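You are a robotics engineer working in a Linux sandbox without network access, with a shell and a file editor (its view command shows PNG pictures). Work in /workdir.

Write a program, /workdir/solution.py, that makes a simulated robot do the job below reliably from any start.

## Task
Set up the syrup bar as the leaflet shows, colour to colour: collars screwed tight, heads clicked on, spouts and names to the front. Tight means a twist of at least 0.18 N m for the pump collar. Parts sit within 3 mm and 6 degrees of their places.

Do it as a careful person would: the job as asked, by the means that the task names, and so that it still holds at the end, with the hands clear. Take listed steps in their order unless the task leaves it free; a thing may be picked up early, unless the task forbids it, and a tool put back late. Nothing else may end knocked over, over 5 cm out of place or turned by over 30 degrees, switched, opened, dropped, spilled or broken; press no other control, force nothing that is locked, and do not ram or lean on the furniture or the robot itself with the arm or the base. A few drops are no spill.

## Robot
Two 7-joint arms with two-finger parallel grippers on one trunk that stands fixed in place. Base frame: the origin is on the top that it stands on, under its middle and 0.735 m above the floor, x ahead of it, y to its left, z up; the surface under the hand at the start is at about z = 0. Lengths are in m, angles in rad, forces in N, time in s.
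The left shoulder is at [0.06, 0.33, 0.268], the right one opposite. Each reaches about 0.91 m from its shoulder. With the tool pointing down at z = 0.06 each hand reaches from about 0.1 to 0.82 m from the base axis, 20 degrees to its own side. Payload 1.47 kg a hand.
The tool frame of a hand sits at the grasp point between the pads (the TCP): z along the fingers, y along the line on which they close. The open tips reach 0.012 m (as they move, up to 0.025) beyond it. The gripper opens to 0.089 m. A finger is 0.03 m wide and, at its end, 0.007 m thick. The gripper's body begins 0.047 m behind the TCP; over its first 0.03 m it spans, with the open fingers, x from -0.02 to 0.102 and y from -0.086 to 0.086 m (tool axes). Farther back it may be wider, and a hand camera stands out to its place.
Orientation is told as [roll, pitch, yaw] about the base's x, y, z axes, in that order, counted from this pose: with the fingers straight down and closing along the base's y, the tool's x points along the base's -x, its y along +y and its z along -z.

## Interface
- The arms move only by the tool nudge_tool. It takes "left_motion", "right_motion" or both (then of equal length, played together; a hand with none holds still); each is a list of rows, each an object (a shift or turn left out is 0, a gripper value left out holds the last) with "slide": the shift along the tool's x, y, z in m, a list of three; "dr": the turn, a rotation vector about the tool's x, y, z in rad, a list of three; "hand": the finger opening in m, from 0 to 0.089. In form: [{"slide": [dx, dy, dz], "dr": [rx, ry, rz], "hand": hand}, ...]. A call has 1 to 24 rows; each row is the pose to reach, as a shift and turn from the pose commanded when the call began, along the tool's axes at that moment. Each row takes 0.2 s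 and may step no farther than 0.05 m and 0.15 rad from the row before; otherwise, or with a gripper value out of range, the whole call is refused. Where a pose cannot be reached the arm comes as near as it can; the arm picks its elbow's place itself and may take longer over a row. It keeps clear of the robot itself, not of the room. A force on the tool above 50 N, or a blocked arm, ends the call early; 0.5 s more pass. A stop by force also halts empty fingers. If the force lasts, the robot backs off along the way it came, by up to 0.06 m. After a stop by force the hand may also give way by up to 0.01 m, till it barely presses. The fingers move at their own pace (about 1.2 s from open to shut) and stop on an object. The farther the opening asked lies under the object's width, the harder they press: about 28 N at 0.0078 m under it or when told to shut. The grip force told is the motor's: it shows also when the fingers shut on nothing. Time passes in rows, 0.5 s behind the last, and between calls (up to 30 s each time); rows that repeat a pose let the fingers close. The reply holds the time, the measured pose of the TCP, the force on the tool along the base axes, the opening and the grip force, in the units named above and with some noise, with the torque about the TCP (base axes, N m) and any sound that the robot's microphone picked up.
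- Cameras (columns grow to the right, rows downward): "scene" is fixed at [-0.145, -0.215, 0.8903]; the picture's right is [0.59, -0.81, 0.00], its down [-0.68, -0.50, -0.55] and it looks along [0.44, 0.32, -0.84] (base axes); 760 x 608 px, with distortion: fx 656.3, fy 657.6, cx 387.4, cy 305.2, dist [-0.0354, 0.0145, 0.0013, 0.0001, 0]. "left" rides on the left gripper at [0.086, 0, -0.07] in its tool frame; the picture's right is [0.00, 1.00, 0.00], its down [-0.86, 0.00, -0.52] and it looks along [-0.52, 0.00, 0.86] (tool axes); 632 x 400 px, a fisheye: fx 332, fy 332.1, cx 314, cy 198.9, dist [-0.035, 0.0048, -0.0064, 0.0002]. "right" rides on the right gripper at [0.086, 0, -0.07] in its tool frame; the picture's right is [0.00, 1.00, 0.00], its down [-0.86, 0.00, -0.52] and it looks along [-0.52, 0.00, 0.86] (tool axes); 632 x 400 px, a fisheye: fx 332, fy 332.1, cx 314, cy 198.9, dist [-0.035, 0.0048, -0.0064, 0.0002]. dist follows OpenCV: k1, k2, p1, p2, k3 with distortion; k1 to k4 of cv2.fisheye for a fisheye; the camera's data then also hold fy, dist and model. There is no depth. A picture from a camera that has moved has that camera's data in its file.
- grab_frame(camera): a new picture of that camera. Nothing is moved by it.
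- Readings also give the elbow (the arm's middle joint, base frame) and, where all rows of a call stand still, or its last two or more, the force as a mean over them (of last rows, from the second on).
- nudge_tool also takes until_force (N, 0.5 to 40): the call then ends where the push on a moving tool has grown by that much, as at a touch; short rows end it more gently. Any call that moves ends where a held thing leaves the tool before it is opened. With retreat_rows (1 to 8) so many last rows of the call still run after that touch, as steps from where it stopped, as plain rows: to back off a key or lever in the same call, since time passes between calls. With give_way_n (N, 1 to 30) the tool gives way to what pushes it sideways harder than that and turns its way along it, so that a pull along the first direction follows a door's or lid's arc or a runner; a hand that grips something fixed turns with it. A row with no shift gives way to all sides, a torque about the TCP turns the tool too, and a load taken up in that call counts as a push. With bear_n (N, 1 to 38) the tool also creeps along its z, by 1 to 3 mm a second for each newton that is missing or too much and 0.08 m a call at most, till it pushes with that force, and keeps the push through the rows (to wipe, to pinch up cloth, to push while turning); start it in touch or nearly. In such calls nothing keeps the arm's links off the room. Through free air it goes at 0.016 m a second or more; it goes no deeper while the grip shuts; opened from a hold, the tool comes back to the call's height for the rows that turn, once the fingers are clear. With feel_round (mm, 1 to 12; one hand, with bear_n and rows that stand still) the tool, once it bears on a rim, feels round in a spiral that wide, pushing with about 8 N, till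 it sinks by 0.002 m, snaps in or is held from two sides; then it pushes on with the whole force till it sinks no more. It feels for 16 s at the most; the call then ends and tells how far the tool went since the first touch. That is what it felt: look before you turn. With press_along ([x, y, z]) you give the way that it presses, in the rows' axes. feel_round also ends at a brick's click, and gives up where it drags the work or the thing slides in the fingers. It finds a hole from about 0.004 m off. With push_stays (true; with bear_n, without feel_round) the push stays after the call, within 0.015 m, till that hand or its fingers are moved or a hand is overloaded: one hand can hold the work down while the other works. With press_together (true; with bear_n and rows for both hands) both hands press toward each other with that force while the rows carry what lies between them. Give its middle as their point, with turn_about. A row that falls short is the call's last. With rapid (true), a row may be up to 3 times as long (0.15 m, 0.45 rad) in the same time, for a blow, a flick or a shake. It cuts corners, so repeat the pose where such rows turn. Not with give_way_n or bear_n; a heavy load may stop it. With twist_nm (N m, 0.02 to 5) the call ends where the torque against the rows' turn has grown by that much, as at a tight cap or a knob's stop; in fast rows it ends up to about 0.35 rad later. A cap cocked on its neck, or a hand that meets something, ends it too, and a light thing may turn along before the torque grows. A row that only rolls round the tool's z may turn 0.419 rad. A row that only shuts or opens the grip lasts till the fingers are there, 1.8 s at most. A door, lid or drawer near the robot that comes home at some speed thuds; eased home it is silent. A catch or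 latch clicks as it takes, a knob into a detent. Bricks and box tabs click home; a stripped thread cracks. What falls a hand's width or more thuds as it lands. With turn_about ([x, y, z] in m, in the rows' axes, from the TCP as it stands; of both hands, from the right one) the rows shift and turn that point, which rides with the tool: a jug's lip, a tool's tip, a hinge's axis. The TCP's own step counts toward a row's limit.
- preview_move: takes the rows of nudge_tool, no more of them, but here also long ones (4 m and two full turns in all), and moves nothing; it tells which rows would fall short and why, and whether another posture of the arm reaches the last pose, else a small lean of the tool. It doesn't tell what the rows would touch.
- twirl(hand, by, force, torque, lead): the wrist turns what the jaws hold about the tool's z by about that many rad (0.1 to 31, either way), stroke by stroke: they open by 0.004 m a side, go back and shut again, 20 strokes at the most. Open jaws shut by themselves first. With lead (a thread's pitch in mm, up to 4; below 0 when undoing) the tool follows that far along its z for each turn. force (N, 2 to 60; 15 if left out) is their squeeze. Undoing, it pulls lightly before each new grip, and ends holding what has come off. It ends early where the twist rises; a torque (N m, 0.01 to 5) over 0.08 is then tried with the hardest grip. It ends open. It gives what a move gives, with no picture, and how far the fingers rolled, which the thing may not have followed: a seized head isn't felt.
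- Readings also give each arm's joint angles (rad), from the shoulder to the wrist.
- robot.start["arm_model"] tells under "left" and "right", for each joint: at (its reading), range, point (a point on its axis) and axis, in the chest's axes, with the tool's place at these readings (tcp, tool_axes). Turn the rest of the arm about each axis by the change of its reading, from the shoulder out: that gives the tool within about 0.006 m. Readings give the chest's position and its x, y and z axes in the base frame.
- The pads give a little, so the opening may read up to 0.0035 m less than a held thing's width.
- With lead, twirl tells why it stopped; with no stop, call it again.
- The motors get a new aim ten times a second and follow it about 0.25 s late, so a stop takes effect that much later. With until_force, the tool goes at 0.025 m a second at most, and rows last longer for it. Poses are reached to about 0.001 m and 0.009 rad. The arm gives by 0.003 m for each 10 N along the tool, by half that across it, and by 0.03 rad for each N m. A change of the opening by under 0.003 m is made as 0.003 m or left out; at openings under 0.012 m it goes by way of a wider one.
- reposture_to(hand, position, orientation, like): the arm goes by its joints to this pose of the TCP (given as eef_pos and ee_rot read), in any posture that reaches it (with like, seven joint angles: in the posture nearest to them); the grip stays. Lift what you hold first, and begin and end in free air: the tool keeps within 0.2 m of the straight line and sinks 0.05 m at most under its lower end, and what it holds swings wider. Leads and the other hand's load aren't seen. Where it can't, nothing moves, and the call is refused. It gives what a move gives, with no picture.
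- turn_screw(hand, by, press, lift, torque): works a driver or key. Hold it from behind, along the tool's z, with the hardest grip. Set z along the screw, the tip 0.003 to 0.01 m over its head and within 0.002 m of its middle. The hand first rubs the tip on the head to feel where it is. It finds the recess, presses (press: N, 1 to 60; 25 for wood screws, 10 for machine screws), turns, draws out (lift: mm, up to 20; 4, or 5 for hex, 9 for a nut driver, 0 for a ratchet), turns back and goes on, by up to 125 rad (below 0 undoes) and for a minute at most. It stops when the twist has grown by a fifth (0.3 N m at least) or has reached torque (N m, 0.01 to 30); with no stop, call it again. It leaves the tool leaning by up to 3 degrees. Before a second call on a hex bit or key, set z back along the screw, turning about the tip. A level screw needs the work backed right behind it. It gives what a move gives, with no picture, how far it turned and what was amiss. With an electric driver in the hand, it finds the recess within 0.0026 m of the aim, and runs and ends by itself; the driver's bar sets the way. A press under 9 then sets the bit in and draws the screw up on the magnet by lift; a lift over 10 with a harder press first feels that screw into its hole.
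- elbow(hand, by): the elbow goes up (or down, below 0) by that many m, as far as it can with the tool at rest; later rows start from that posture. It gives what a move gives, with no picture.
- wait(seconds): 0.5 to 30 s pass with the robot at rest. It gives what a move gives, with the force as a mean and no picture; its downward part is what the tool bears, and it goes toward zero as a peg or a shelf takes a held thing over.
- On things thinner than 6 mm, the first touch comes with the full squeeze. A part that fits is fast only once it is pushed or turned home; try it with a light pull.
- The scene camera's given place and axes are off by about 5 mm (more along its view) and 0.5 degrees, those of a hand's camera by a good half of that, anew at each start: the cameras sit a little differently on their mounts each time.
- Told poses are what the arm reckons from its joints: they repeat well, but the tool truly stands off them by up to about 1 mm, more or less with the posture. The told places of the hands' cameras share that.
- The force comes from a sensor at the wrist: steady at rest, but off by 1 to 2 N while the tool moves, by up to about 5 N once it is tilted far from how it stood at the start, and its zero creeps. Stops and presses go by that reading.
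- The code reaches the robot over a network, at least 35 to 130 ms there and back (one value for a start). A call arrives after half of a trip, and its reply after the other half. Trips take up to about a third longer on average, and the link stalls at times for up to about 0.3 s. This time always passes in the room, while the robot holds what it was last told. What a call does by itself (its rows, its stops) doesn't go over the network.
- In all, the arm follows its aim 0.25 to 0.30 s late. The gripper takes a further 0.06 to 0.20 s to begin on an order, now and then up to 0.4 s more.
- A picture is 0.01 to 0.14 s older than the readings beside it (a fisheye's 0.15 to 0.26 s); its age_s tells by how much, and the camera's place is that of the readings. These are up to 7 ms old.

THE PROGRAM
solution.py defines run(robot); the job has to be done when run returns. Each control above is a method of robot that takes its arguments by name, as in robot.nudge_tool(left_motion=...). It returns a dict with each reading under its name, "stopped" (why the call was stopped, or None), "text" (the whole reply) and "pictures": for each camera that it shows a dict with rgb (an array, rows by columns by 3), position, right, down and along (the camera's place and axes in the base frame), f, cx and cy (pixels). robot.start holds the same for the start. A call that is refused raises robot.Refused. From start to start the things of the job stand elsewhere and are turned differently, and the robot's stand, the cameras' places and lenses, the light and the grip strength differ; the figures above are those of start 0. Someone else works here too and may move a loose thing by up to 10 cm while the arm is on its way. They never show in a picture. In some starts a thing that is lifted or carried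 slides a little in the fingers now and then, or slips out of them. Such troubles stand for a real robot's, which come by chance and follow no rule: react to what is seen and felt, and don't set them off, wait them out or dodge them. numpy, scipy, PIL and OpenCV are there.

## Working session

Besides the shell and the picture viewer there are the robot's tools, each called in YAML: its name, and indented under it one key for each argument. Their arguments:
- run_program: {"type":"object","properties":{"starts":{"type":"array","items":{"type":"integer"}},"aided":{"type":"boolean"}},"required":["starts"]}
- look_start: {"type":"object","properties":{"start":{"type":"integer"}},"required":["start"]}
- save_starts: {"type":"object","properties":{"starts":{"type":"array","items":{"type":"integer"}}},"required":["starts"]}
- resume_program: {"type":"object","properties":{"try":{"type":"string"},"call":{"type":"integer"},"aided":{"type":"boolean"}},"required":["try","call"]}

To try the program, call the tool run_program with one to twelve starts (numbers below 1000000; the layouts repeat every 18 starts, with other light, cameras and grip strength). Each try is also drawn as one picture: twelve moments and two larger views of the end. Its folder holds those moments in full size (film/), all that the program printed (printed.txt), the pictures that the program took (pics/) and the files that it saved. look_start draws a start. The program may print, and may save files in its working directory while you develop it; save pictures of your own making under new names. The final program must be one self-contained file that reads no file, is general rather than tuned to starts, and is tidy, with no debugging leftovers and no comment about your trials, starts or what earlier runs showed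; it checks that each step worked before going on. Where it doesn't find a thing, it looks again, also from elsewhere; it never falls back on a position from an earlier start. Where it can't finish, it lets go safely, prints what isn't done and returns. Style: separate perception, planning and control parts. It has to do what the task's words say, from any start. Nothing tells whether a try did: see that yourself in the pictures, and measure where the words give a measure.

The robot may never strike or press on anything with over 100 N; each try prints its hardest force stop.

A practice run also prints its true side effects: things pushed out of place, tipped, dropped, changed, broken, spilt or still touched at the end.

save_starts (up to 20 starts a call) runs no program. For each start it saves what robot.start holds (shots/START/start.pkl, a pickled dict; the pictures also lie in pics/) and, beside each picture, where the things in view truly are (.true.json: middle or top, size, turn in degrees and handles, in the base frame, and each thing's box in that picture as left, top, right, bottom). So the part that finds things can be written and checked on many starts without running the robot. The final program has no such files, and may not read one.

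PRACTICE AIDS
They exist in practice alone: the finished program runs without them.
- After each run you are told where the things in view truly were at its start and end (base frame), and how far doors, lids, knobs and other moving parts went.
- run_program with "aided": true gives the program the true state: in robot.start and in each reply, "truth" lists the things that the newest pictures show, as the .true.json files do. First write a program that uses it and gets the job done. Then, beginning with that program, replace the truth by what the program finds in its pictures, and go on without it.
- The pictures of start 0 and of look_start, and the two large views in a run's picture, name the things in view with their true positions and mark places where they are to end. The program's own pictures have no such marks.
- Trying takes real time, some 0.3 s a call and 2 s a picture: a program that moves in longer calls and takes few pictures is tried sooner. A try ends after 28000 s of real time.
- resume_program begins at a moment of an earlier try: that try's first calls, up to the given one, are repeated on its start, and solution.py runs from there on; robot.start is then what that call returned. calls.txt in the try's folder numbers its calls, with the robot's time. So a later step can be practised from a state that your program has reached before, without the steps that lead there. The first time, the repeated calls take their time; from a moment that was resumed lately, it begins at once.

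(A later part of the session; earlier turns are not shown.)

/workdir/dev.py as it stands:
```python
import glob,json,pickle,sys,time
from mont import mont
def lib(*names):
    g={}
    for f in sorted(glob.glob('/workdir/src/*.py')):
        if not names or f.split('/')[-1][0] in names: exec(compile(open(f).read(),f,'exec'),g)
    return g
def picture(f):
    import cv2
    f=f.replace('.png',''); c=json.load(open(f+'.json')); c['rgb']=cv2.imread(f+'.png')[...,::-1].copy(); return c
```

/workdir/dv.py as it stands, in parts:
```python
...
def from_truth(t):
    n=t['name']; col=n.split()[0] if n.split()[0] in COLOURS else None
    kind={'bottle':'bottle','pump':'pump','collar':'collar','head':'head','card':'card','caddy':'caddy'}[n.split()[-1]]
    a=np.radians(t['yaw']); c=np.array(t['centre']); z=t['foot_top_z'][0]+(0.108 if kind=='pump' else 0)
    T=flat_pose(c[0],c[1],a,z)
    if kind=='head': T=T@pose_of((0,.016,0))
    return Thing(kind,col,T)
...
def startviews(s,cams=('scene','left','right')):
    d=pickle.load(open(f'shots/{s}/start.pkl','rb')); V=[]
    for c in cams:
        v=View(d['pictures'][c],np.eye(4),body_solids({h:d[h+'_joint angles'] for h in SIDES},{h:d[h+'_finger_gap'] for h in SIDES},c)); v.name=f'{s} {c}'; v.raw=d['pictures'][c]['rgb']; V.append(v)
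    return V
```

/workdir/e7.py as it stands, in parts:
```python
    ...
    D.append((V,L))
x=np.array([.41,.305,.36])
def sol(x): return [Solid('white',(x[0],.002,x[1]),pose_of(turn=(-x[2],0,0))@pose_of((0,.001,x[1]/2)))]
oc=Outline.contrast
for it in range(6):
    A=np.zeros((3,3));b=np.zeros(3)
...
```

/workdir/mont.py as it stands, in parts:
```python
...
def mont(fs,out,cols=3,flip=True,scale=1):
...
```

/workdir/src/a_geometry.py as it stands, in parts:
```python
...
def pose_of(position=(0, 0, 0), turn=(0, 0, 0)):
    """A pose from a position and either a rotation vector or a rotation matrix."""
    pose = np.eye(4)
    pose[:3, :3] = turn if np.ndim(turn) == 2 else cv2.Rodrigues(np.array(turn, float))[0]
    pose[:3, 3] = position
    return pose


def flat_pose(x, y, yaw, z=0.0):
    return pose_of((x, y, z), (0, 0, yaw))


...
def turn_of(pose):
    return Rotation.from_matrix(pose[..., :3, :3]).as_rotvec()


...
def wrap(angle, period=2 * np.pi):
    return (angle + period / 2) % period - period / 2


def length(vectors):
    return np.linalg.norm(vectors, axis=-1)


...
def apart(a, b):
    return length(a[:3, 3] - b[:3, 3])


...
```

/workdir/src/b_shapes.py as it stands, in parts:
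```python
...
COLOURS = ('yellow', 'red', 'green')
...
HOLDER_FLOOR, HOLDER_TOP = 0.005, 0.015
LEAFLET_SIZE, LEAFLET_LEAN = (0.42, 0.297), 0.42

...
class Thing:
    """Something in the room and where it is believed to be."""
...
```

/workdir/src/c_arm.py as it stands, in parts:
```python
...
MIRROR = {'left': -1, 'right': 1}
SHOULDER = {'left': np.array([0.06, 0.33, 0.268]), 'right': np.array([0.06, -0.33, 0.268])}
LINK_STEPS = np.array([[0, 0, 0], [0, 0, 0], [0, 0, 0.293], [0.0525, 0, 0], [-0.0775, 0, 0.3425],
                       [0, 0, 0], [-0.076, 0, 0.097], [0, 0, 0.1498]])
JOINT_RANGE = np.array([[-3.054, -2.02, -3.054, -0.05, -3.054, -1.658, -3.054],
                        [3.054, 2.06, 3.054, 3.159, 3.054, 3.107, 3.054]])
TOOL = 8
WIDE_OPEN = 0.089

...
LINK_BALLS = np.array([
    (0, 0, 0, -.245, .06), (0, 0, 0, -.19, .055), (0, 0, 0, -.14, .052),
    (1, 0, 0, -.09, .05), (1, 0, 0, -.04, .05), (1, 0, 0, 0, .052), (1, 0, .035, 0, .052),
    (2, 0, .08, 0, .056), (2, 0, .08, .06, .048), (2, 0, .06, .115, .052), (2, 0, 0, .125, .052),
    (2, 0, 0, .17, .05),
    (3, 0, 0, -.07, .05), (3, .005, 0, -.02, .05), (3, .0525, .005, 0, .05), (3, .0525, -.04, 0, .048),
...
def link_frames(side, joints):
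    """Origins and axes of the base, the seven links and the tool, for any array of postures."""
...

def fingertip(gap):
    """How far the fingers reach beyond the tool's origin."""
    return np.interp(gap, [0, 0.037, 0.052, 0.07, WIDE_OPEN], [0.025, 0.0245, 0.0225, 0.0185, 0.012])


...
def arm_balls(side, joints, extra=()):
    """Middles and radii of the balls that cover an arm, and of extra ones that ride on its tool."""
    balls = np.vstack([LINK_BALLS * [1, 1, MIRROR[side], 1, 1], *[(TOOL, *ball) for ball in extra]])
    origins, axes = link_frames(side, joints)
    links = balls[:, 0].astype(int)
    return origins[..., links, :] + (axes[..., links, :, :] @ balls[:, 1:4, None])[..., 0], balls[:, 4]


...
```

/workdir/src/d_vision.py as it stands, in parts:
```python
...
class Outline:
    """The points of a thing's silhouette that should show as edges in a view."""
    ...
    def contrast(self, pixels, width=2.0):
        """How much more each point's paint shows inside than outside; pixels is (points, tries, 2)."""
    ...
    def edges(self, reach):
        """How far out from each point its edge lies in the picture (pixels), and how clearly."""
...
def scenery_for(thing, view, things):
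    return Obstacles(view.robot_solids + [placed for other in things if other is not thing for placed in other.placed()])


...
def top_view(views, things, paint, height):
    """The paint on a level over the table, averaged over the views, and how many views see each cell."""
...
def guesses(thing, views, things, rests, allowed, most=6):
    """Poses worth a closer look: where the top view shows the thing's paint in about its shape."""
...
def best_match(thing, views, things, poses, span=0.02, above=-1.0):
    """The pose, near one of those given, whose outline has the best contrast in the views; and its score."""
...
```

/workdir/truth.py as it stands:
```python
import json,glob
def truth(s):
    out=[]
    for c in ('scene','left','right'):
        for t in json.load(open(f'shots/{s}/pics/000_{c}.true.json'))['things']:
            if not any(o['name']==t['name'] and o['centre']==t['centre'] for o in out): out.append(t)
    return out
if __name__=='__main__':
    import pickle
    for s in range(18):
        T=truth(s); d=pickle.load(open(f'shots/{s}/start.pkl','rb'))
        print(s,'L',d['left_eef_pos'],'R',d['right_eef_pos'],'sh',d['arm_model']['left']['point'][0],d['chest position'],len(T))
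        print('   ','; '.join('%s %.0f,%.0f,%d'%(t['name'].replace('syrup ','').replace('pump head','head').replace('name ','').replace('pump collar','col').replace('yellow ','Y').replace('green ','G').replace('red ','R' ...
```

View /workdir/v/a.png

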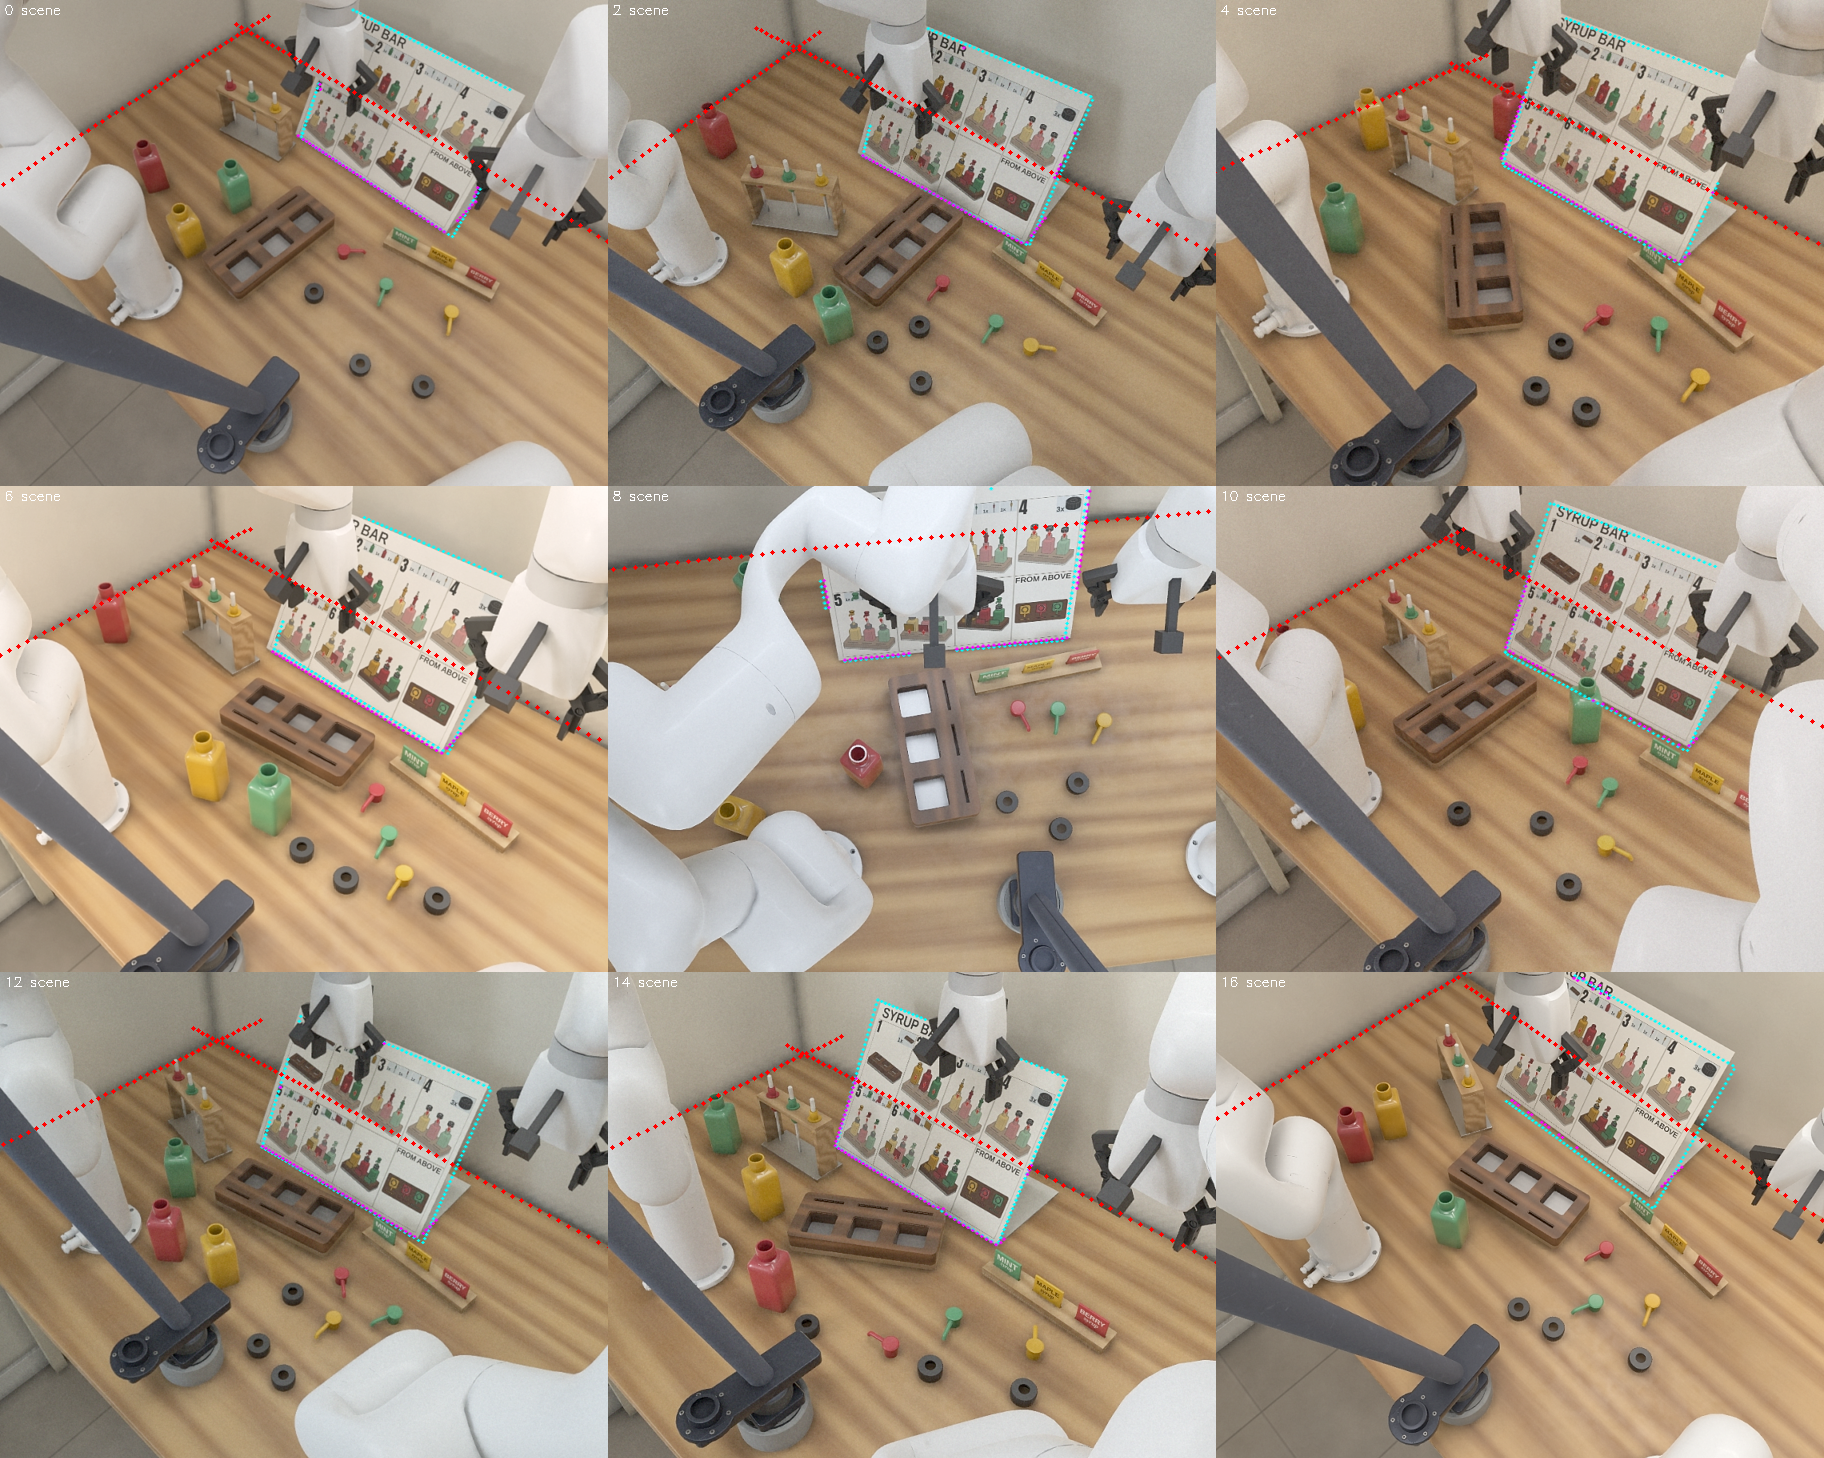

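```bash
cd /workdir && sed -i 's/LEAFLET_LEAN = (0.42, 0.297), 0.42/LEAFLET_LEAN = (0.42, 0.302), 0.52/' src/b_shapes.py && sed -i 's/x=np.array(\[.41,.305,.36\])/x=np.array([.42,.302,.53])/; s/for it in range(6)/for it in range(7)/' e7.py && python3 e7.py | cut -c1-90 | head -14
cat > e8.py <<'E'
from dv import *
from truth import truth
def yaws(n,period,z=0): return [flat_pose(0,0,a,z) for a in np.arange(n)*period/n]
RESTS=dict(caddy=yaws(72,2*np.pi),bottle=yaws(6,np.pi/2),card=yaws(18,np.pi,.005),head=yaws(24,2*np.pi),pump=yaws(1,0,.12),collar=yaws(1,0))
ABOVE=dict(card=.016,pump=.12)
for s in map(int,sys.argv[1:]):
    V=startviews(s); L=Thing('leaflet'); t0=time.time(); TT=[from_truth(t) for t in truth(s)]
    sc,L.pose=best_match(L,V,[],[flat_pose(x,y,a) for x in np.arange(.38,.6,.08) for y in np.arange(-.04,.3,.08) for a in np.radians(np.arange(-110,-69,4))],.048)
    A=[L]; out=''
    for kind in ('caddy','bottle','card','head','pump','collar'):
        for c in ([None] if kind=='caddy' else [None]*3 if kind=='collar' else COLOURS):
            t=Thing(kind,c); g=guesses(t,V,A,RESTS[kind],TABLE_GRID[...,0]>0.03)
            sc,t.pose=best_match(t,V,A,g,above=ABOVE.get(kind,-1))
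            if t.pose is None: out+=f' {kind[:3]}:none'; continue
            e=min(apart(t.pose,o.pose) for o in TT if str(o)==str(t))*1000
            out+=f' {kind[:3]}:{sc:.2f}/{e:.0f}'+('!!' if e>12 else '')
            if sc>.3: A.append(t)
    print(s,round(time.time()-t0),out)
E
(python3 e8.py 0 1 2 3 4 5 6 7 8 > /tmp/o1 &  python3 e8.py 9 10 11 12 13 14 15 16 17 > /tmp/o2; wait); cat /tmp/o1 /tmp/o2
```

```text
[419.9  302.03 527.61]
[419.87 302.17 526.21]
[419.87 302.08 525.5 ]
[419.98 302.05 525.68]
[420.02 302.19 525.68]
[420.1  302.33 525.53]
[420.12 302.22 525.34]
0 [527.94 145.14] -95.2 [(720, -95.5), (767, -6.0)] -208.0
1 [498.22 118.74] -90.6 [(712, -90.0), (668, 0.0)] -214.0
2 [488.55  90.73] -84.0 [(704, -84.5), (640, 6.0)] -209.0
3 [529.59 161.29] -95.9 [(732, -96.0), (788, -5.5)] -222.0
4 [523.08 143.92] -93.6 [(728, -94.5), (791, -6.0)] -218.0
5 [457.54 148.88] -93.4 [(731, -97.0), (683, -5.0)] -296.0
6 [521.8  170.08] -92.1 [(724, -91.5), (796, -3.5)] -207.0
0 7  cad:0.17/115!! bot:0.68/20!! bot:0.72/19!! bot:0.44/18!! car:0.58/3 car:0.73/710!! car:0.61/2 hea:0.43/506!! hea:0.48/426!! hea:0.55/2 pum:0.30/18!! pum:0.40/18!! pum:0.45/402!! col:0.45/19!! col:0.53/19!! col:0.53/19!!
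1 7  cad:0.15/229!! bot:0.69/2 bot:0.20/652!! bot:0.59/1 car:0.74/3 car:0.74/0 car:0.78/3 hea:0.61/2 hea:0.70/2 hea:0.61/2 pum:0.66/3 pum:0.57/8 pum:0.68/7 col:0.62/2 col:0.60/4 col:0.60/4
2 6  cad:0.20/500!! bot:0.68/2 bot:0.72/4 bot:0.63/1 car:0.86/1 car:0.86/3 car:0.84/2 hea:0.68/2 hea:0.68/1 hea:0.65/2 pum:0.63/2 pum:0.69/4 pum:0.70/3 col:0.45/4 col:0.58/4 col:0.58/4
3 6  cad:0.20/417!! bot:0.62/9 bot:0.64/10 bot:0.61/8 car:0.56/4 car:0.56/6 car:0.51/6 hea:0.45/3 hea:0.58/4 hea:0.53/4 pum:0.39/6 pum:0.65/10 pum:0.47/10 col:0.61/8 col:0.48/9 col:0.51/12
4 7  cad:0.33/2 bot:0.51/2 bot:0.71/1 bot:0.66/5 car:0.76/1 car:0.75/1 car:0.76/1 hea:0.77/2 hea:0.71/0 hea:0.77/1 pum:0.70/2 pum:0.66/2 pum:0.74/2 col:0.41/1 col:0.41/4 col:0.40/2
5 7  cad:0.17/486!! bot:0.72/16!! bot:0.59/16!! bot:0.48/12!! car:0.61/4 car:0.58/801!! car:0.48/4 hea:0.45/683!! hea:0.44/3 hea:0.42/9 pum:0.42/15!! pum:0.69/16!! pum:0.71/16!! col:0.38/14!! col:0.56/14!! col:0.56/14!!
6 7  cad:0.15/38!! bot:0.46/11 bot:0.73/19!! bot:0.63/9 car:0.75/4 car:0.75/4 car:0.61/243!! hea:0.61/4 hea:0.62/4 hea:0.57/5 pum:0.49/9 pum:0.66/15!! pum:0.46/9 col:0.55/3 col:0.47/9 col:0.54/9
7 7  cad:0.15/584!! bot:0.19/680!! bot:0.77/3 bot:0.79/2 car:0.64/2 car:0.65/482!! car:0.75/1 hea:0.56/7 hea:0.74/0 hea:0.71/1 pum:0.67/2 pum:0.79/5 pum:0.80/5 col:0.47/6 col:0.59/6 col:0.59/6
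8 6  cad:0.12/604!! bot:0.28/32!! bot:0.59/1 bot:0.72/6 car:0.77/4 car:0.78/4 car:0.77/4 hea:0.73/3 hea:0.61/2 hea:0.57/4 pum:0.70/4 pum:0.38/313!! pum:0.69/4 col:0.55/7 col:0.54/7 col:0.54/7
9 6  cad:0.17/90!! bot:0.63/3 bot:0.63/3 bot:0.72/9 car:0.66/5 car:0.64/5 car:0.65/2 hea:0.66/4 hea:0.70/6 hea:0.44/2 pum:0.58/5 pum:0.71/9 pum:0.68/5 col:0.42/5 col:0.50/7 col:0.50/7
10 7  cad:0.13/525!! bot:0.33/26!! bot:0.10/606!! bot:0.55/4 car:0.64/4 car:0.61/848!! car:0.62/137!! hea:0.51/3 hea:0.73/5 hea:0.69/5 pum:0.70/2 pum:0.77/2 pum:0.78/4 col:0.42/2 col:0.53/7 col:0.53/7
11 7  cad:0.18/431!! bot:0.60/16!! bot:0.68/3 bot:0.10/621!! car:0.48/489!! car:0.69/637!! car:0.47/6 hea:0.43/7 hea:0.55/567!! hea:0.41/7 pum:0.49/5 pum:0.70/5 pum:0.71/6 col:0.54/16!! col:0.58/18!! col:0.58/18!!
12 6  cad:0.17/23!! bot:0.59/1 bot:0.72/3 bot:0.63/4 car:0.72/2 car:0.76/1 car:0.73/2 hea:0.67/2 hea:0.74/1 hea:0.42/481!! pum:0.69/3 pum:0.67/4 pum:0.74/3 col:0.49/4 col:0.49/1 col:0.49/1
13 6  cad:0.19/469!! bot:0.58/19!! bot:0.49/4 bot:0.53/15!! car:0.74/9 car:0.71/6 car:0.76/9 hea:0.67/6 hea:0.61/7 hea:0.66/15!! pum:0.43/18!! pum:0.68/20!! pum:0.62/18!! col:0.40/19!! col:0.59/19!! col:0.59/19!!
14 6  cad:0.14/509!! bot:0.72/6 bot:0.75/3 bot:0.73/6 car:0.79/3 car:0.79/2 car:0.76/3 hea:0.55/4 hea:0.70/3 hea:0.60/3 pum:0.69/7 pum:0.73/7 pum:0.74/6 col:0.46/5 col:0.48/5 col:0.48/5
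15 7  cad:0.16/582!! bot:0.56/5 bot:0.67/8 bot:0.45/4 car:0.57/5 car:0.50/5 car:0.58/653!! hea:0.57/4 hea:0.60/5 hea:0.55/5 pum:0.60/5 pum:0.71/6 pum:0.70/5 col:0.50/10 col:0.49/10 col:0.56/8
16 7  cad:0.15/526!! bot:0.46/6 bot:0.47/25!! bot:0.62/20!! car:0.72/630!! car:0.58/735!! car:0.59/384!! hea:0.55/2 hea:0.50/3 hea:0.50/15!! pum:0.45/34!! pum:0.39/35!! pum:0.55/38!! col:0.46/16!! col:0.45/14!! col:0.46/16!!
17 7  cad:0.19/447!! bot:0.18/579!! bot:0.62/6 bot:0.50/23!! car:0.48/6 car:0.73/715!! car:0.65/332!! hea:0.48/17!! hea:0.53/3 hea:0.49/324!! pum:0.59/31!! pum:0.44/30!! pum:0.75/33!! col:0.43/16!! col:0.39/15!! col:0.39/15!!
```

```bash
cd /workdir && sed -i 's/LEAFLET_LEAN = (0.42, 0.302), 0.52/LEAFLET_LEAN = (0.42, 0.302), 0.525/' src/b_shapes.py && cat > e9.py <<'E'
from dv import *
from truth import truth
ims=[]
for s in (1,2,9):
    V=startviews(s); TT=[from_truth(t) for t in truth(s)]
    for p,h in (('walnut',.035),('white',.014),('yellow',.03),('black',.012)):
        m,c=top_view(V,[],p,h); ims.append(np.dstack([m*255,m*255,np.where(c>0,m*255,90)]).astype(np.uint8)[::-1,::-1].copy())
    t=TT[[x.kind for x in TT].index('caddy')]
    for v in V:
        o=Outline(t,t.pose,v,scenery_for(t,v,[]))
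        if len(o.points): print(s,v.name,o.whole,len(o.points),o.contrast(o.pixels[:,None]).mean(),o.edges(4)[1].mean())
mont(ims,'v/a.png',4,False,1.2)
E
python3 e9.py
```

```text
1 1 scene 345 345 0.646961014771807 0.7380981440721746
1 1 left 486 427 0.7112620124632637 0.7013348294595351
1 1 right 312 305 0.26925887555861083 0.5731893318034675
2 2 scene 324 324 0.7679233272318486 0.8934863262069941
2 2 left 506 364 -0.038445795323331276 0.45570058157856486
2 2 right 306 165 0.5486629639611099 0.7705078027027031
9 9 scene 364 364 0.41497661963432697 0.7041562060107175
9 9 right 337 57 -0.08557354462774176 0.2016949701163808
```

View /workdir/v/a.png

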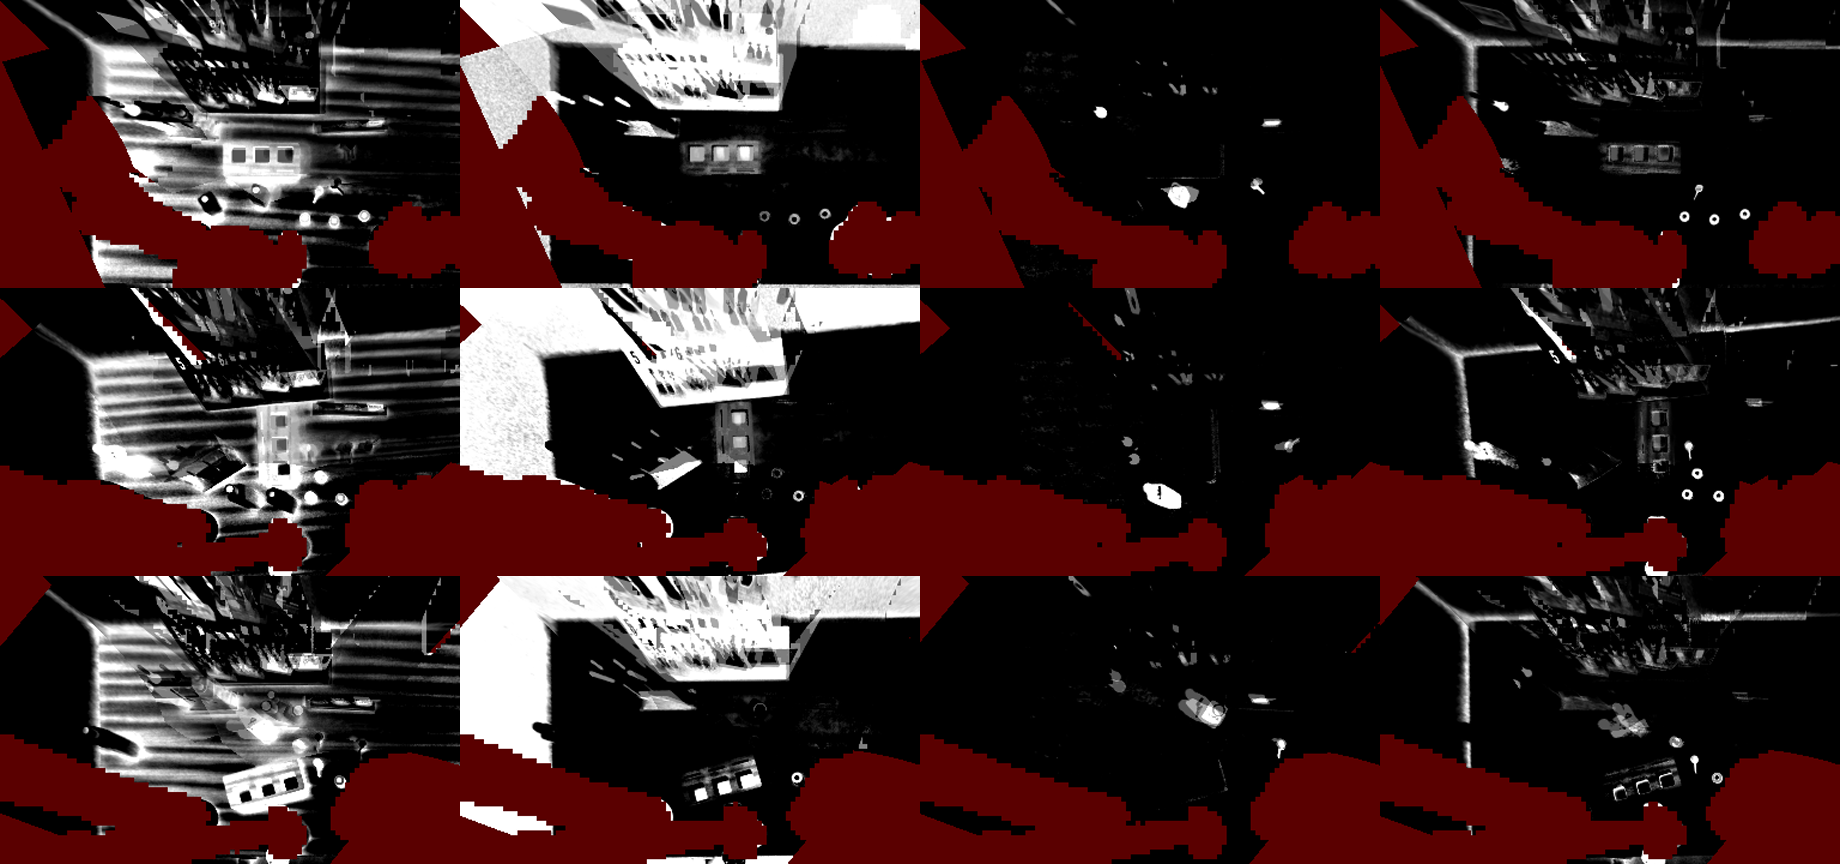

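```bash
cd /workdir && sed -n 5,24p runs/009_start16/printed.txt | cut -c1-170; grep -m14 "^turn" runs/008_start16/printed.txt | cut -c1-170; cat t4.py; cut -c1-260 runs/006_start1/printed.txt | head -40
```

```text
[0.564, 0.255, 0.398, 1.979, -0.138, 0.93, -0.588]
g t 423.5 p [0.3675, 0.0838, 0.1495] r [0.01, -0.007, -1.52] F [0.1, -0.2, 0.2] T [0.01, 0.03, 0.0] gap 0.0367 27.9 stop  {}
turn t 424.9 p [0.3674, 0.0841, 0.1496] r [0.011, -0.005, -1.539] F [0.4, -0.4, 0.2] T [-0.02, 0.03, 0.01] gap 0.0367 28.1 stop  {}
turn t 426.2 p [0.3674, 0.0841, 0.1495] r [0.011, -0.007, -1.562] F [0.4, -0.2, 0.2] T [0.0, 0.07, 0.03] gap 0.0367 27.2 stop  {}
turn t 427.6 p [0.3671, 0.084, 0.1495] r [0.009, -0.007, -1.582] F [-0.4, -0.7, 0.5] T [-0.01, 0.11, 0.06] gap 0.0367 27.7 stop  {}
turn t 429.0 p [0.3671, 0.084, 0.1496] r [0.009, -0.009, -1.587] F [0.2, -0.7, 0.2] T [0.02, 0.06, 0.4] gap 0.0367 27.6 stop  {}
turn t 430.4 p [0.367, 0.0839, 0.1495] r [0.009, -0.009, -1.604] F [0.2, -0.9, 0.4] T [0.0, 0.07, 0.49] gap 0.0367 27.7 stop  {}
[([0.363, 0.244, 0.132], -88.0), ([0.365, 0.164, 0.132], -30.0), ([0.367, 0.084, 0.132], -122.0)]
grip t 440.8 p [0.3084, -0.1549, 0.0283] r [0.0, 0.002, -2.878] F [0.5, -0.4, 0.4] T [0.04, 0.09, 0.02] gap 0.0255 28.0 stop  {}
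    yellow pump head [0.293, -0.159, 0.265] -75.0 0 [0.253, 0.277]
down t 448.1 p [0.3625, 0.2445, 0.2057] r [0.0, -0.002, -3.105] F [0.8, -0.1, 0.7] T [0.0, 0.07, 0.01] gap 0.0255 27.4 stop stopped in row 5 (right hand): the force on th
    yellow pump head [0.346, 0.244, 0.189] -88.0 0 [0.177, 0.202]
push t 449.3 p [0.3625, 0.2446, 0.2057] r [-0.002, -0.002, -3.105] F [0.5, -0.6, 3.4] T [0.0, 0.06, 0.01] gap 0.0255 28.1 stop  {}
push t 450.4 p [0.3623, 0.2444, 0.2054] r [-0.003, 0.0, -3.105] F [1.1, -0.1, 5.5] T [0.03, 0.06, 0.01] gap 0.0255 27.2 stop  {}
SHORT t 451.6 p [0.3625, 0.2448, 0.2049] r [-0.003, 0.0, -3.105] F [0.8, -1.2, 7.1] T [0.02, 0.07, 0.01] gap 0.0255 28.1 stop  {}
push t 451.6 p [0.3625, 0.2448, 0.2049] r [-0.003, 0.0, -3.105] F [0.8, -1.2, 7.1] T [0.02, 0.07, 0.01] gap 0.0255 28.1 stop  {}
push t 452.8 p [0.3626, 0.2448, 0.2044] r [-0.005, 0.002, -3.105] F [0.8, -1.3, 8.8] T [0.01, 0.09, 0.01] gap 0.0255 27.8 stop  {}
push t 454.0 p [0.3626, 0.2443, 0.2021] r [-0.005, 0.002, -3.105] F [0.8, -1.2, 8.3] T [-0.03, 0.1, 0.02] gap 0.0255 28.0 stop  {}
push t 455.1 p [0.3627, 0.2447, 0.2021] r [-0.007, 0.002, -3.105] F [0.5, -1.9, 10.6] T [-0.02, 0.12, 0.02] gap 0.0255 27.8 stop  {}
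SHORT t 456.3 p [0.3628, 0.2456, 0.2018] r [-0.009, 0.003, -3.105] F [0.1, -2.1, 13.0] T [-0.04, 0.11, 0.02] gap 0.0255 27.7 stop  {}
turn t 261.5 p [0.365, 0.1649, 0.1549] r [0.0, 0.0, 2.758] F [-1.0, -2.2, 6.6] T [-0.14, 0.16, 0.02] gap 0.0372 27.9 stop  {}
turn t 262.4 p [0.3649, 0.1649, 0.1547] r [-0.002, 0.0, 2.356] F [0.8, -0.3, 4.1] T [-0.07, 0.07, 0.03] gap 0.0372 28.0 stop  {}
turn t 263.4 p [0.3652, 0.1646, 0.1546] r [-0.001, -0.003, 1.957] F [0.2, 0.5, 4.5] T [0.01, 0.1, 0.03] gap 0.0372 28.2 stop  {}
turn t 264.4 p [0.3654, 0.1649, 0.1544] r [0.0, -0.004, 1.555] F [1.1, 0.2, 4.0] T [-0.09, 0.1, 0.03] gap 0.0372 27.7 stop  {}
turn t 265.3 p [0.3656, 0.1648, 0.1542] r [0.0, -0.005, 1.157] F [0.6, -0.1, 3.9] T [-0.02, 0.06, 0.02] gap 0.0372 27.8 stop  {}
def run(robot):
    b=Bot(robot); h='left'
    rep(b,'right',[0.3,-0.4,0.33],2.)
    cy=b.T('syrup caddy')[1]
    for i,c in enumerate(COL):
        p,a=b.T(c+' syrup bottle'); y=best_yaw(h,p,a+np.arange(4)*np.pi/2)
        b.toz(h,.3,gap=.08); rep(b,h,[*p[:2],.3],y); b.toz(h,.095,step=.02); b.grip(h,0.0); b.show(h,'grip')
        b.toz(h,.3); b.call('wait',seconds=.5); b.show(h,'lift')
        s=[*b.spot(i),.3]; rep(b,h,s,best_yaw(h,s,[cy,cy+np.pi])); b.toz(h,.15); b.pic(h)
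        b.toz(h,.09,step=.01,until_force=6); b.show(h,'down')
        b.grip(h,.065); b.toz(h,.2); b.pic(h); tr(b,c+' syrup bottle')
    for i,c in enumerate(COL):
        p,a=b.T(c+' syrup pump'); y=best_yaw(h,p,[a,a+np.pi])
        b.toz(h,.3,gap=.035); rep(b,h,[*p[:2],.3],y); b.toz(h,.2); b.pic(h); b.toz(h,.150,step=.01,until_force=8); b.show(h,'at'); b.grip(h,0.0); b.show(h,'grip')
        b.toz(h,.34,step=.02); b.call('wait',seconds=.5); b.show(h,'lift'); b.pic(h); tr(b,c+' syrup pump')
        q=b.T(c+' syrup bottle')[0]
        s=[*q[:2],.34]; rep(b,h,s,best_yaw(h,s,[cy,cy+np.pi])); b.toz(h,.285);  b.pic(h)
        b.toz(h,.14,step=.01,until_force=5); b.show(h,'down')
        b.grip(h,.035); b.toz(h,.23); b.pic(h); tr(b,c+' syrup pump')
    b.toz(h,.33);rep(b,h,[.3,.45,.35],2.); b.pic('scene')
rep right [0.3, -0.4, 0.33] 2.0 dt 4.6 [0.3001, -0.3998, 0.3297] [0.002, 0.004, 1.997] dq [-0. -0.  0.  0.  0. -0.  0.] None {}
rep left [0.35, 0.33, 0.35] -2.0 dt 4.9 [0.3498, 0.3299, 0.35] [0.0, 0.0, -2.004] dq [-0.02 -0.    0.01  0.    0.01 -0.   -0.01] None {}
  z 0.25 [-0.026, -0.649, 0.023, 2.546, 0.014, 1.248, 1.124]
  z 0.4 [-0.04, -0.597, 0.024, 2.079, 0.014, 1.658, 1.121]
rep left [0.35, 0.1, 0.35] 1.0 dt 3.7 [0.3498, 0.1, 0.3504] [0.0, 0.001, 0.998] dq [ 0.02 -0.   -0.01  0.   -0.    0.    0.01] None {}
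  z 0.1 [0.677, -0.112, -0.007, 2.576, 0.002, 0.679, -1.475]
  z 0.35 [0.667, -0.368, 0.005, 2.058, 0.002, 1.45, -1.471]
rep left [0.4, -0.1, 0.35] -0.6 dt 2.5 [0.4, -0.0999, 0.3498] [0.0, 0.002, -0.604] dq [-0.09  0.    0.11 -0.   -0.03  0.    0.01] None {}
  z 0.1 [0.84, 0.41, 0.068, 1.885, -0.035, 0.848, -2.819]
  z 0.35 [0.871, 0.262, 0.037, 1.361, -0.009, 1.518, -2.836]
rep left [0.4, -0.1, 0.35] -1.2 dt 7.2 [0.3998, -0.1001, 0.3498] [0.002, -0.001, -1.199] dq [ 0.03 -0.   -0.04  0.    0.01 -0.   -0.  ] None {}
  z 0.1 [0.923, 0.405, -0.023, 1.892, 0.012, 0.843, 2.833]
  z 0.35 [0.916, 0.255, -0.017, 1.37, 0.003, 1.513, 2.84]
rep left [0.3, 0.55, 0.35] 3.0 dt 5.0 [0.2999, 0.5503, 0.3499] [-0.003, 0.001, 3.0] dq [-0.01 -0.    0.01  0.    0.   -0.   -0.  ] None {}
rep right [0.35, 0, 0.35] -1.6 dt 2.8 [0.35, 0.0003, 0.3499] [0.002, -0.004, -1.6] dq [-0.05  0.    0.05 -0.    0.    0.   -0.  ] None {}
solution.py:81: RuntimeWarning: invalid value encountered in arccos
  u=np.arctan2(r,z)-np.arccos((a*a+D*D-b*b)/(2*a*D)); f=np.arctan2(r,z)+np.arccos((b*b+D*D-a*a)/(2*b*D))
REFUSED [0.45, 0.2, 0.35] 3.0 NaN is not a number from -17.4533 to 17.4533
rep right [0.4, -0.33, 0.35] -1.57 dt 2.8 [0.4009, -0.3296, 0.3501] [0.002, -0.002, -1.572] dq [ 0.02  0.   -0.01 -0.   -0.01 -0.    0.01] None {}
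rep left [0.4, 0.33, 0.35] 1.57 dt 1.9 [0.4004, 0.3297, 0.3498] [0.002, 0.0, 1.573] dq [ 0.02  0.   -0.01 -0.   -0.    0.    0.01] None {}
rep left [0.3, 0.33, 0.3] 2.9 dt 2.4 [0.2997, 0.3299, 0.3003] [0.002, -0.002, 2.901] dq [ 0.  0. -0. -0. -0.  0.  0.] None {}
    every row is in reach
rep left [0.26, 0.33, 0.3] 2.9 dt 1.1 [0.2597, 0.3297, 0.3003] [0.0, 0.004, 2.899] dq [ 0. -0. -0.  0. -0.  0.  0.] None {}
    every row is in reach
rep left [0.24, 0.33, 0.3] 2.9 dt 0.9 [0.2397, 0.3297, 0.2993] [0.0, 0.002, 2.899] dq [ 0. -0. -0.  0. -0. -0.  0.] None {}
    every row is in reach
rep left [0.22, 0.33, 0.3] 2.9 dt 1.1 [0.22, 0.3304, 0.2998] [0.0, 0.002, 2.899] dq [ 0. -0. -0.  0. -0. -0.  0.] None {}
    every row is in reach
rep left [0.2, 0.33, 0.3] 2.9 dt 1.0 [0.2, 0.3301, 0.2999] [0.0, 0.002, 2.899] dq [ 0. -0. -0.  0. -0. -0.  0.] None {}
    left hand would fall short: row 11 (row 11: joint 2, 4 at its end (1 is at the shoulder); short by 0.019 m and 0.0 rad; another posture of the arm reaches the last pose)
rep left [0.18, 0.33, 0.3] 2.9 dt 0.9 [0.1793, 0.3301, 0.3] [0.0, 0.002, 2.901] dq [ 0.   -0.01 -0.    0.   -0.    0.    0.01] None {}
    left hand would fall short: row 8, 9, 10, 11 (row 8: the arm would meet the robot's body; short by 0.005 m and 0.0 rad; no clear posture reaches the last pose from here; it does with the tool turned by [-0.14, 0.227, 0.0] rad about the base axes)
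```

```bash
cd /workdir && python3 - <<'E'
s=open('src/c_arm.py').read()
s=s.replace('''def fingertip(gap):''','''def postures_for(side, tools):
    """Joint angles for tool poses, with the elbow up and in the arm's plane, and which of them are valid."""
    tools = np.asarray(tools)
    wrist = tools[:, :3, 3] - (LINK_STEPS[6, 2] + LINK_STEPS[7, 2]) * tools[:, :3, 2] - SHOULDER[side]
    heading, out, high = np.arctan2(wrist[:, 1], wrist[:, 0]), length(wrist[:, :2]) + LINK_STEPS[6, 0], wrist[:, 2]
    upper, fore = LINK_STEPS[2] + LINK_STEPS[3], LINK_STEPS[4]
    span = np.hypot(out, high)

    def lean(link, other, sign):
        cosine = (link @ link + span ** 2 - other @ other) / (2 * length(link) * span)
        return np.arctan2(out, high) + sign * np.arccos(np.clip(cosine, -1, 0.999)) - np.arctan2(link[0], link[2])

    shoulder, elbow, zero = lean(upper, fore, -1), lean(fore, upper, 1), 0 * span
    roll = heading - np.arctan2(tools[:, 0, 1], -tools[:, 1, 1])
    joints = np.column_stack([MIRROR[side] * heading, shoulder, zero, elbow - shoulder, zero, np.pi - elbow,
                              MIRROR[side] * roll])
    for _ in range(12):
        origins, axes = link_frames(side, joints)
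        miss = np.hstack([tools[:, :3, 3] - origins[:, TOOL],
                          turn_of(tools[:, :3, :3] @ axes[:, TOOL].transpose(0, 2, 1))])
        hinges = np.stack([axes[:, i + 1, :, 1] if i % 2 else MIRROR[side] * axes[:, i + 1, :, 2] * (i != 2)
                           for i in range(7)], 1)
        effect = np.dstack([np.cross(hinges, origins[:, TOOL:] - origins[:, 1:TOOL]), hinges])
        step = (effect @ np.linalg.solve(effect.transpose(0, 2, 1) @ effect + 1e-5 * np.eye(6), miss[..., None]))[..., 0]
        joints += step / np.maximum(1, np.abs(step).max(1, keepdims=True) / 0.4)
    joints[:, 6] = wrap(joints[:, 6])
    inside = np.all((joints > JOINT_RANGE[0] + JOINT_SPARE) & (joints < JOINT_RANGE[1] - JOINT_SPARE), axis=1)
    return joints, inside & (length(miss) < 1e-3)


def fingertip(gap):''')
s=s.replace("TOOL = 8\n","JOINT_SPARE = np.array([0.2, 0.04, 0.2, 0.5, 0.2, 0.1, 0.2])\nTOOL = 8\n")
s=s.replace("JOINT_SPARE = np.array([0.2, 0.04, 0.2, 0.5, 0.2, 0.1, 0.2])","JOINT_SPARE = np.array([[0.2, 0.05, 0.2, 0.65, 0.2, 0.1, 0.2], [0.2, 0.05, 0.2, 0.03, 0.2, 0.1, 0.2]])")
s=s.replace("JOINT_RANGE[0] + JOINT_SPARE) & (joints < JOINT_RANGE[1] - JOINT_SPARE)","JOINT_RANGE[0] + JOINT_SPARE[0]) & (joints < JOINT_RANGE[1] - JOINT_SPARE[1])")
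open('src/c_arm.py','w').write(s)
E
cat > e10.py <<'E'
from dv import *
def T(x,y,z,yaw,p=0): return flat_pose(x,y,yaw,z)@pose_of(turn=TOOL_DOWN)@pose_of(turn=(0,p,0))
for r,z,yaw,p in [(.14,.1,2.9,0),(.14,.08,2.9,0),(.12,.16,2.9,0),(.12,.145,2.9,0),(.12,.3,2.9,0),(.16,.08,2.9,0),(.12,.095,2.9,.3),(.12,.095,2.9,-.3),(.12,.095,2.9,-.15),(.12,.095,2.9,.15),(.18,.1,1.5,0),(.2,.1,.4,0),(.2,.03,2.9,0),(.7,.1,2,0),(.66,.25,2,0),(.68,.25,2,0)]:
    q,ok=postures_for('left',[T(.06+r,.33,z,yaw,p)]); C,R=arm_balls('left',q[0]); L=LINK_BALLS[:,0]
    D=length(C[:,None]-C)-R[:,None]-R; D[~((L[:,None]>=5)&(L<=2)|(L[:,None]==4)&(L<=1))]=1; i,j=np.unravel_index(D.argmin(),D.shape)
    print(r,z,yaw,p,ok,q[0],round(D.min(),3),LINK_BALLS[i],LINK_BALLS[j])
E
python3 e10.py; sed -n 41,60p runs/006_start1/printed.txt | cut -c1-330; sed -n 1,30p t3.py | grep -n "preview\|slide" 
```

```text
0.14 0.1 2.9 0 [False] [ 0.   -1.48  0.    3.27  0.    1.35 -0.24] 0.005 [6.   0.   0.01 0.   0.05] [1.   0.   0.   0.   0.05]
0.14 0.08 2.9 0 [False] [ 0.   -1.47  0.    3.33  0.    1.29 -0.24] -0.01 [6.   0.   0.01 0.   0.05] [1.   0.   0.   0.   0.05]
0.12 0.16 2.9 0 [ True] [ 0.   -1.6   0.    3.12 -0.    1.62 -0.24] 0.026 [ 8.    0.   -0.02 -0.1   0.04] [1.   0.   0.   0.   0.05]
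0.12 0.145 2.9 0 [False] [ 0.   -1.63  0.    3.17  0.    1.61 -0.24] 0.028 [ 8.    0.   -0.02 -0.1   0.04] [ 1.    0.    0.   -0.04  0.05]
0.12 0.3 2.9 0 [ True] [ 0.   -1.32  0.    2.66  0.    1.81 -0.24] 0.081 [ 8.    0.   -0.02 -0.1   0.04] [1.   0.   0.   0.   0.05]
0.16 0.08 2.9 0 [False] [ 0.   -1.2   0.    3.27  0.    1.07 -0.24] 0.006 [6.   0.   0.01 0.   0.05] [1.   0.   0.   0.   0.05]
0.12 0.095 2.9 0.3 [False] [-1.46 -3.22  0.    3.49  1.02  2.73 -0.73] -0.071 [ 6.   -0.08  0.    0.07  0.04] [2.   0.   0.08 0.   0.06]
0.12 0.095 2.9 -0.3 [ True] [ 0.09 -0.95  0.    3.12 -0.05  1.27 -0.14] 0.041 [ 5.    0.    0.   -0.14  0.05] [2.   0.   0.   0.12 0.05]
0.12 0.095 2.9 -0.15 [False] [ 0.05 -1.29  0.    3.22 -0.03  1.35 -0.18] 0.018 [6.   0.   0.01 0.   0.05] [1.   0.   0.   0.   0.05]
0.12 0.095 2.9 0.15 [False] [-0.14 -2.61  0.    3.45  0.07  2.16 -0.34] -0.035 [6.   0.   0.01 0.   0.05] [1.   0.   0.   0.   0.05]
0.18 0.1 1.5 0 [False] [-0.   -1.06  0.    3.17  0.    1.03 -1.64] 0.031 [ 5.    0.    0.   -0.14  0.05] [2.   0.   0.   0.12 0.05]
0.2 0.1 0.4 0 [ True] [-0.   -0.89  0.    3.11  0.    0.92 -2.74] 0.041 [ 5.    0.    0.   -0.14  0.05] [2.   0.   0.   0.12 0.05]
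0.2 0.03 2.9 0 [False] [ 0.   -0.51  0.    3.19  0.    0.46 -0.24] 0.027 [6.   0.   0.01 0.   0.05] [1.   0.   0.   0.   0.05]
0.7 0.1 2 0 [ True] [-0.    1.    0.    0.9   0.    1.25 -1.14] 0.206 [ 4.    0.   -0.09  0.    0.05] [1.   0.   0.   0.   0.05]
0.66 0.25 2 0 [ True] [-0.    0.74  0.    0.92  0.    1.48 -1.14] 0.206 [ 4.    0.   -0.09  0.    0.05] [1.   0.   0.   0.   0.05]
0.68 0.25 2 0 [False] [-0.    0.93  0.    0.59  0.    1.62 -1.14] 0.206 [ 4.    0.   -0.09  0.    0.05] [1.   0.   0.   0.   0.05]
9:        rows=[dict(slide=(d*i/n).tolist(),dr=(w*i/n).tolist()) for i in range(1,n+1)]
26:    r=robot.preview_move(left_motion=[dict(dr=[0,0,3.0])]); print(r)
27:    r=robot.preview_move(left_motion=[dict(dr=[0,0,-3.0]),dict(dr=[0,0,-3.0],slide=[0,0.9,0])]); print(r)
```

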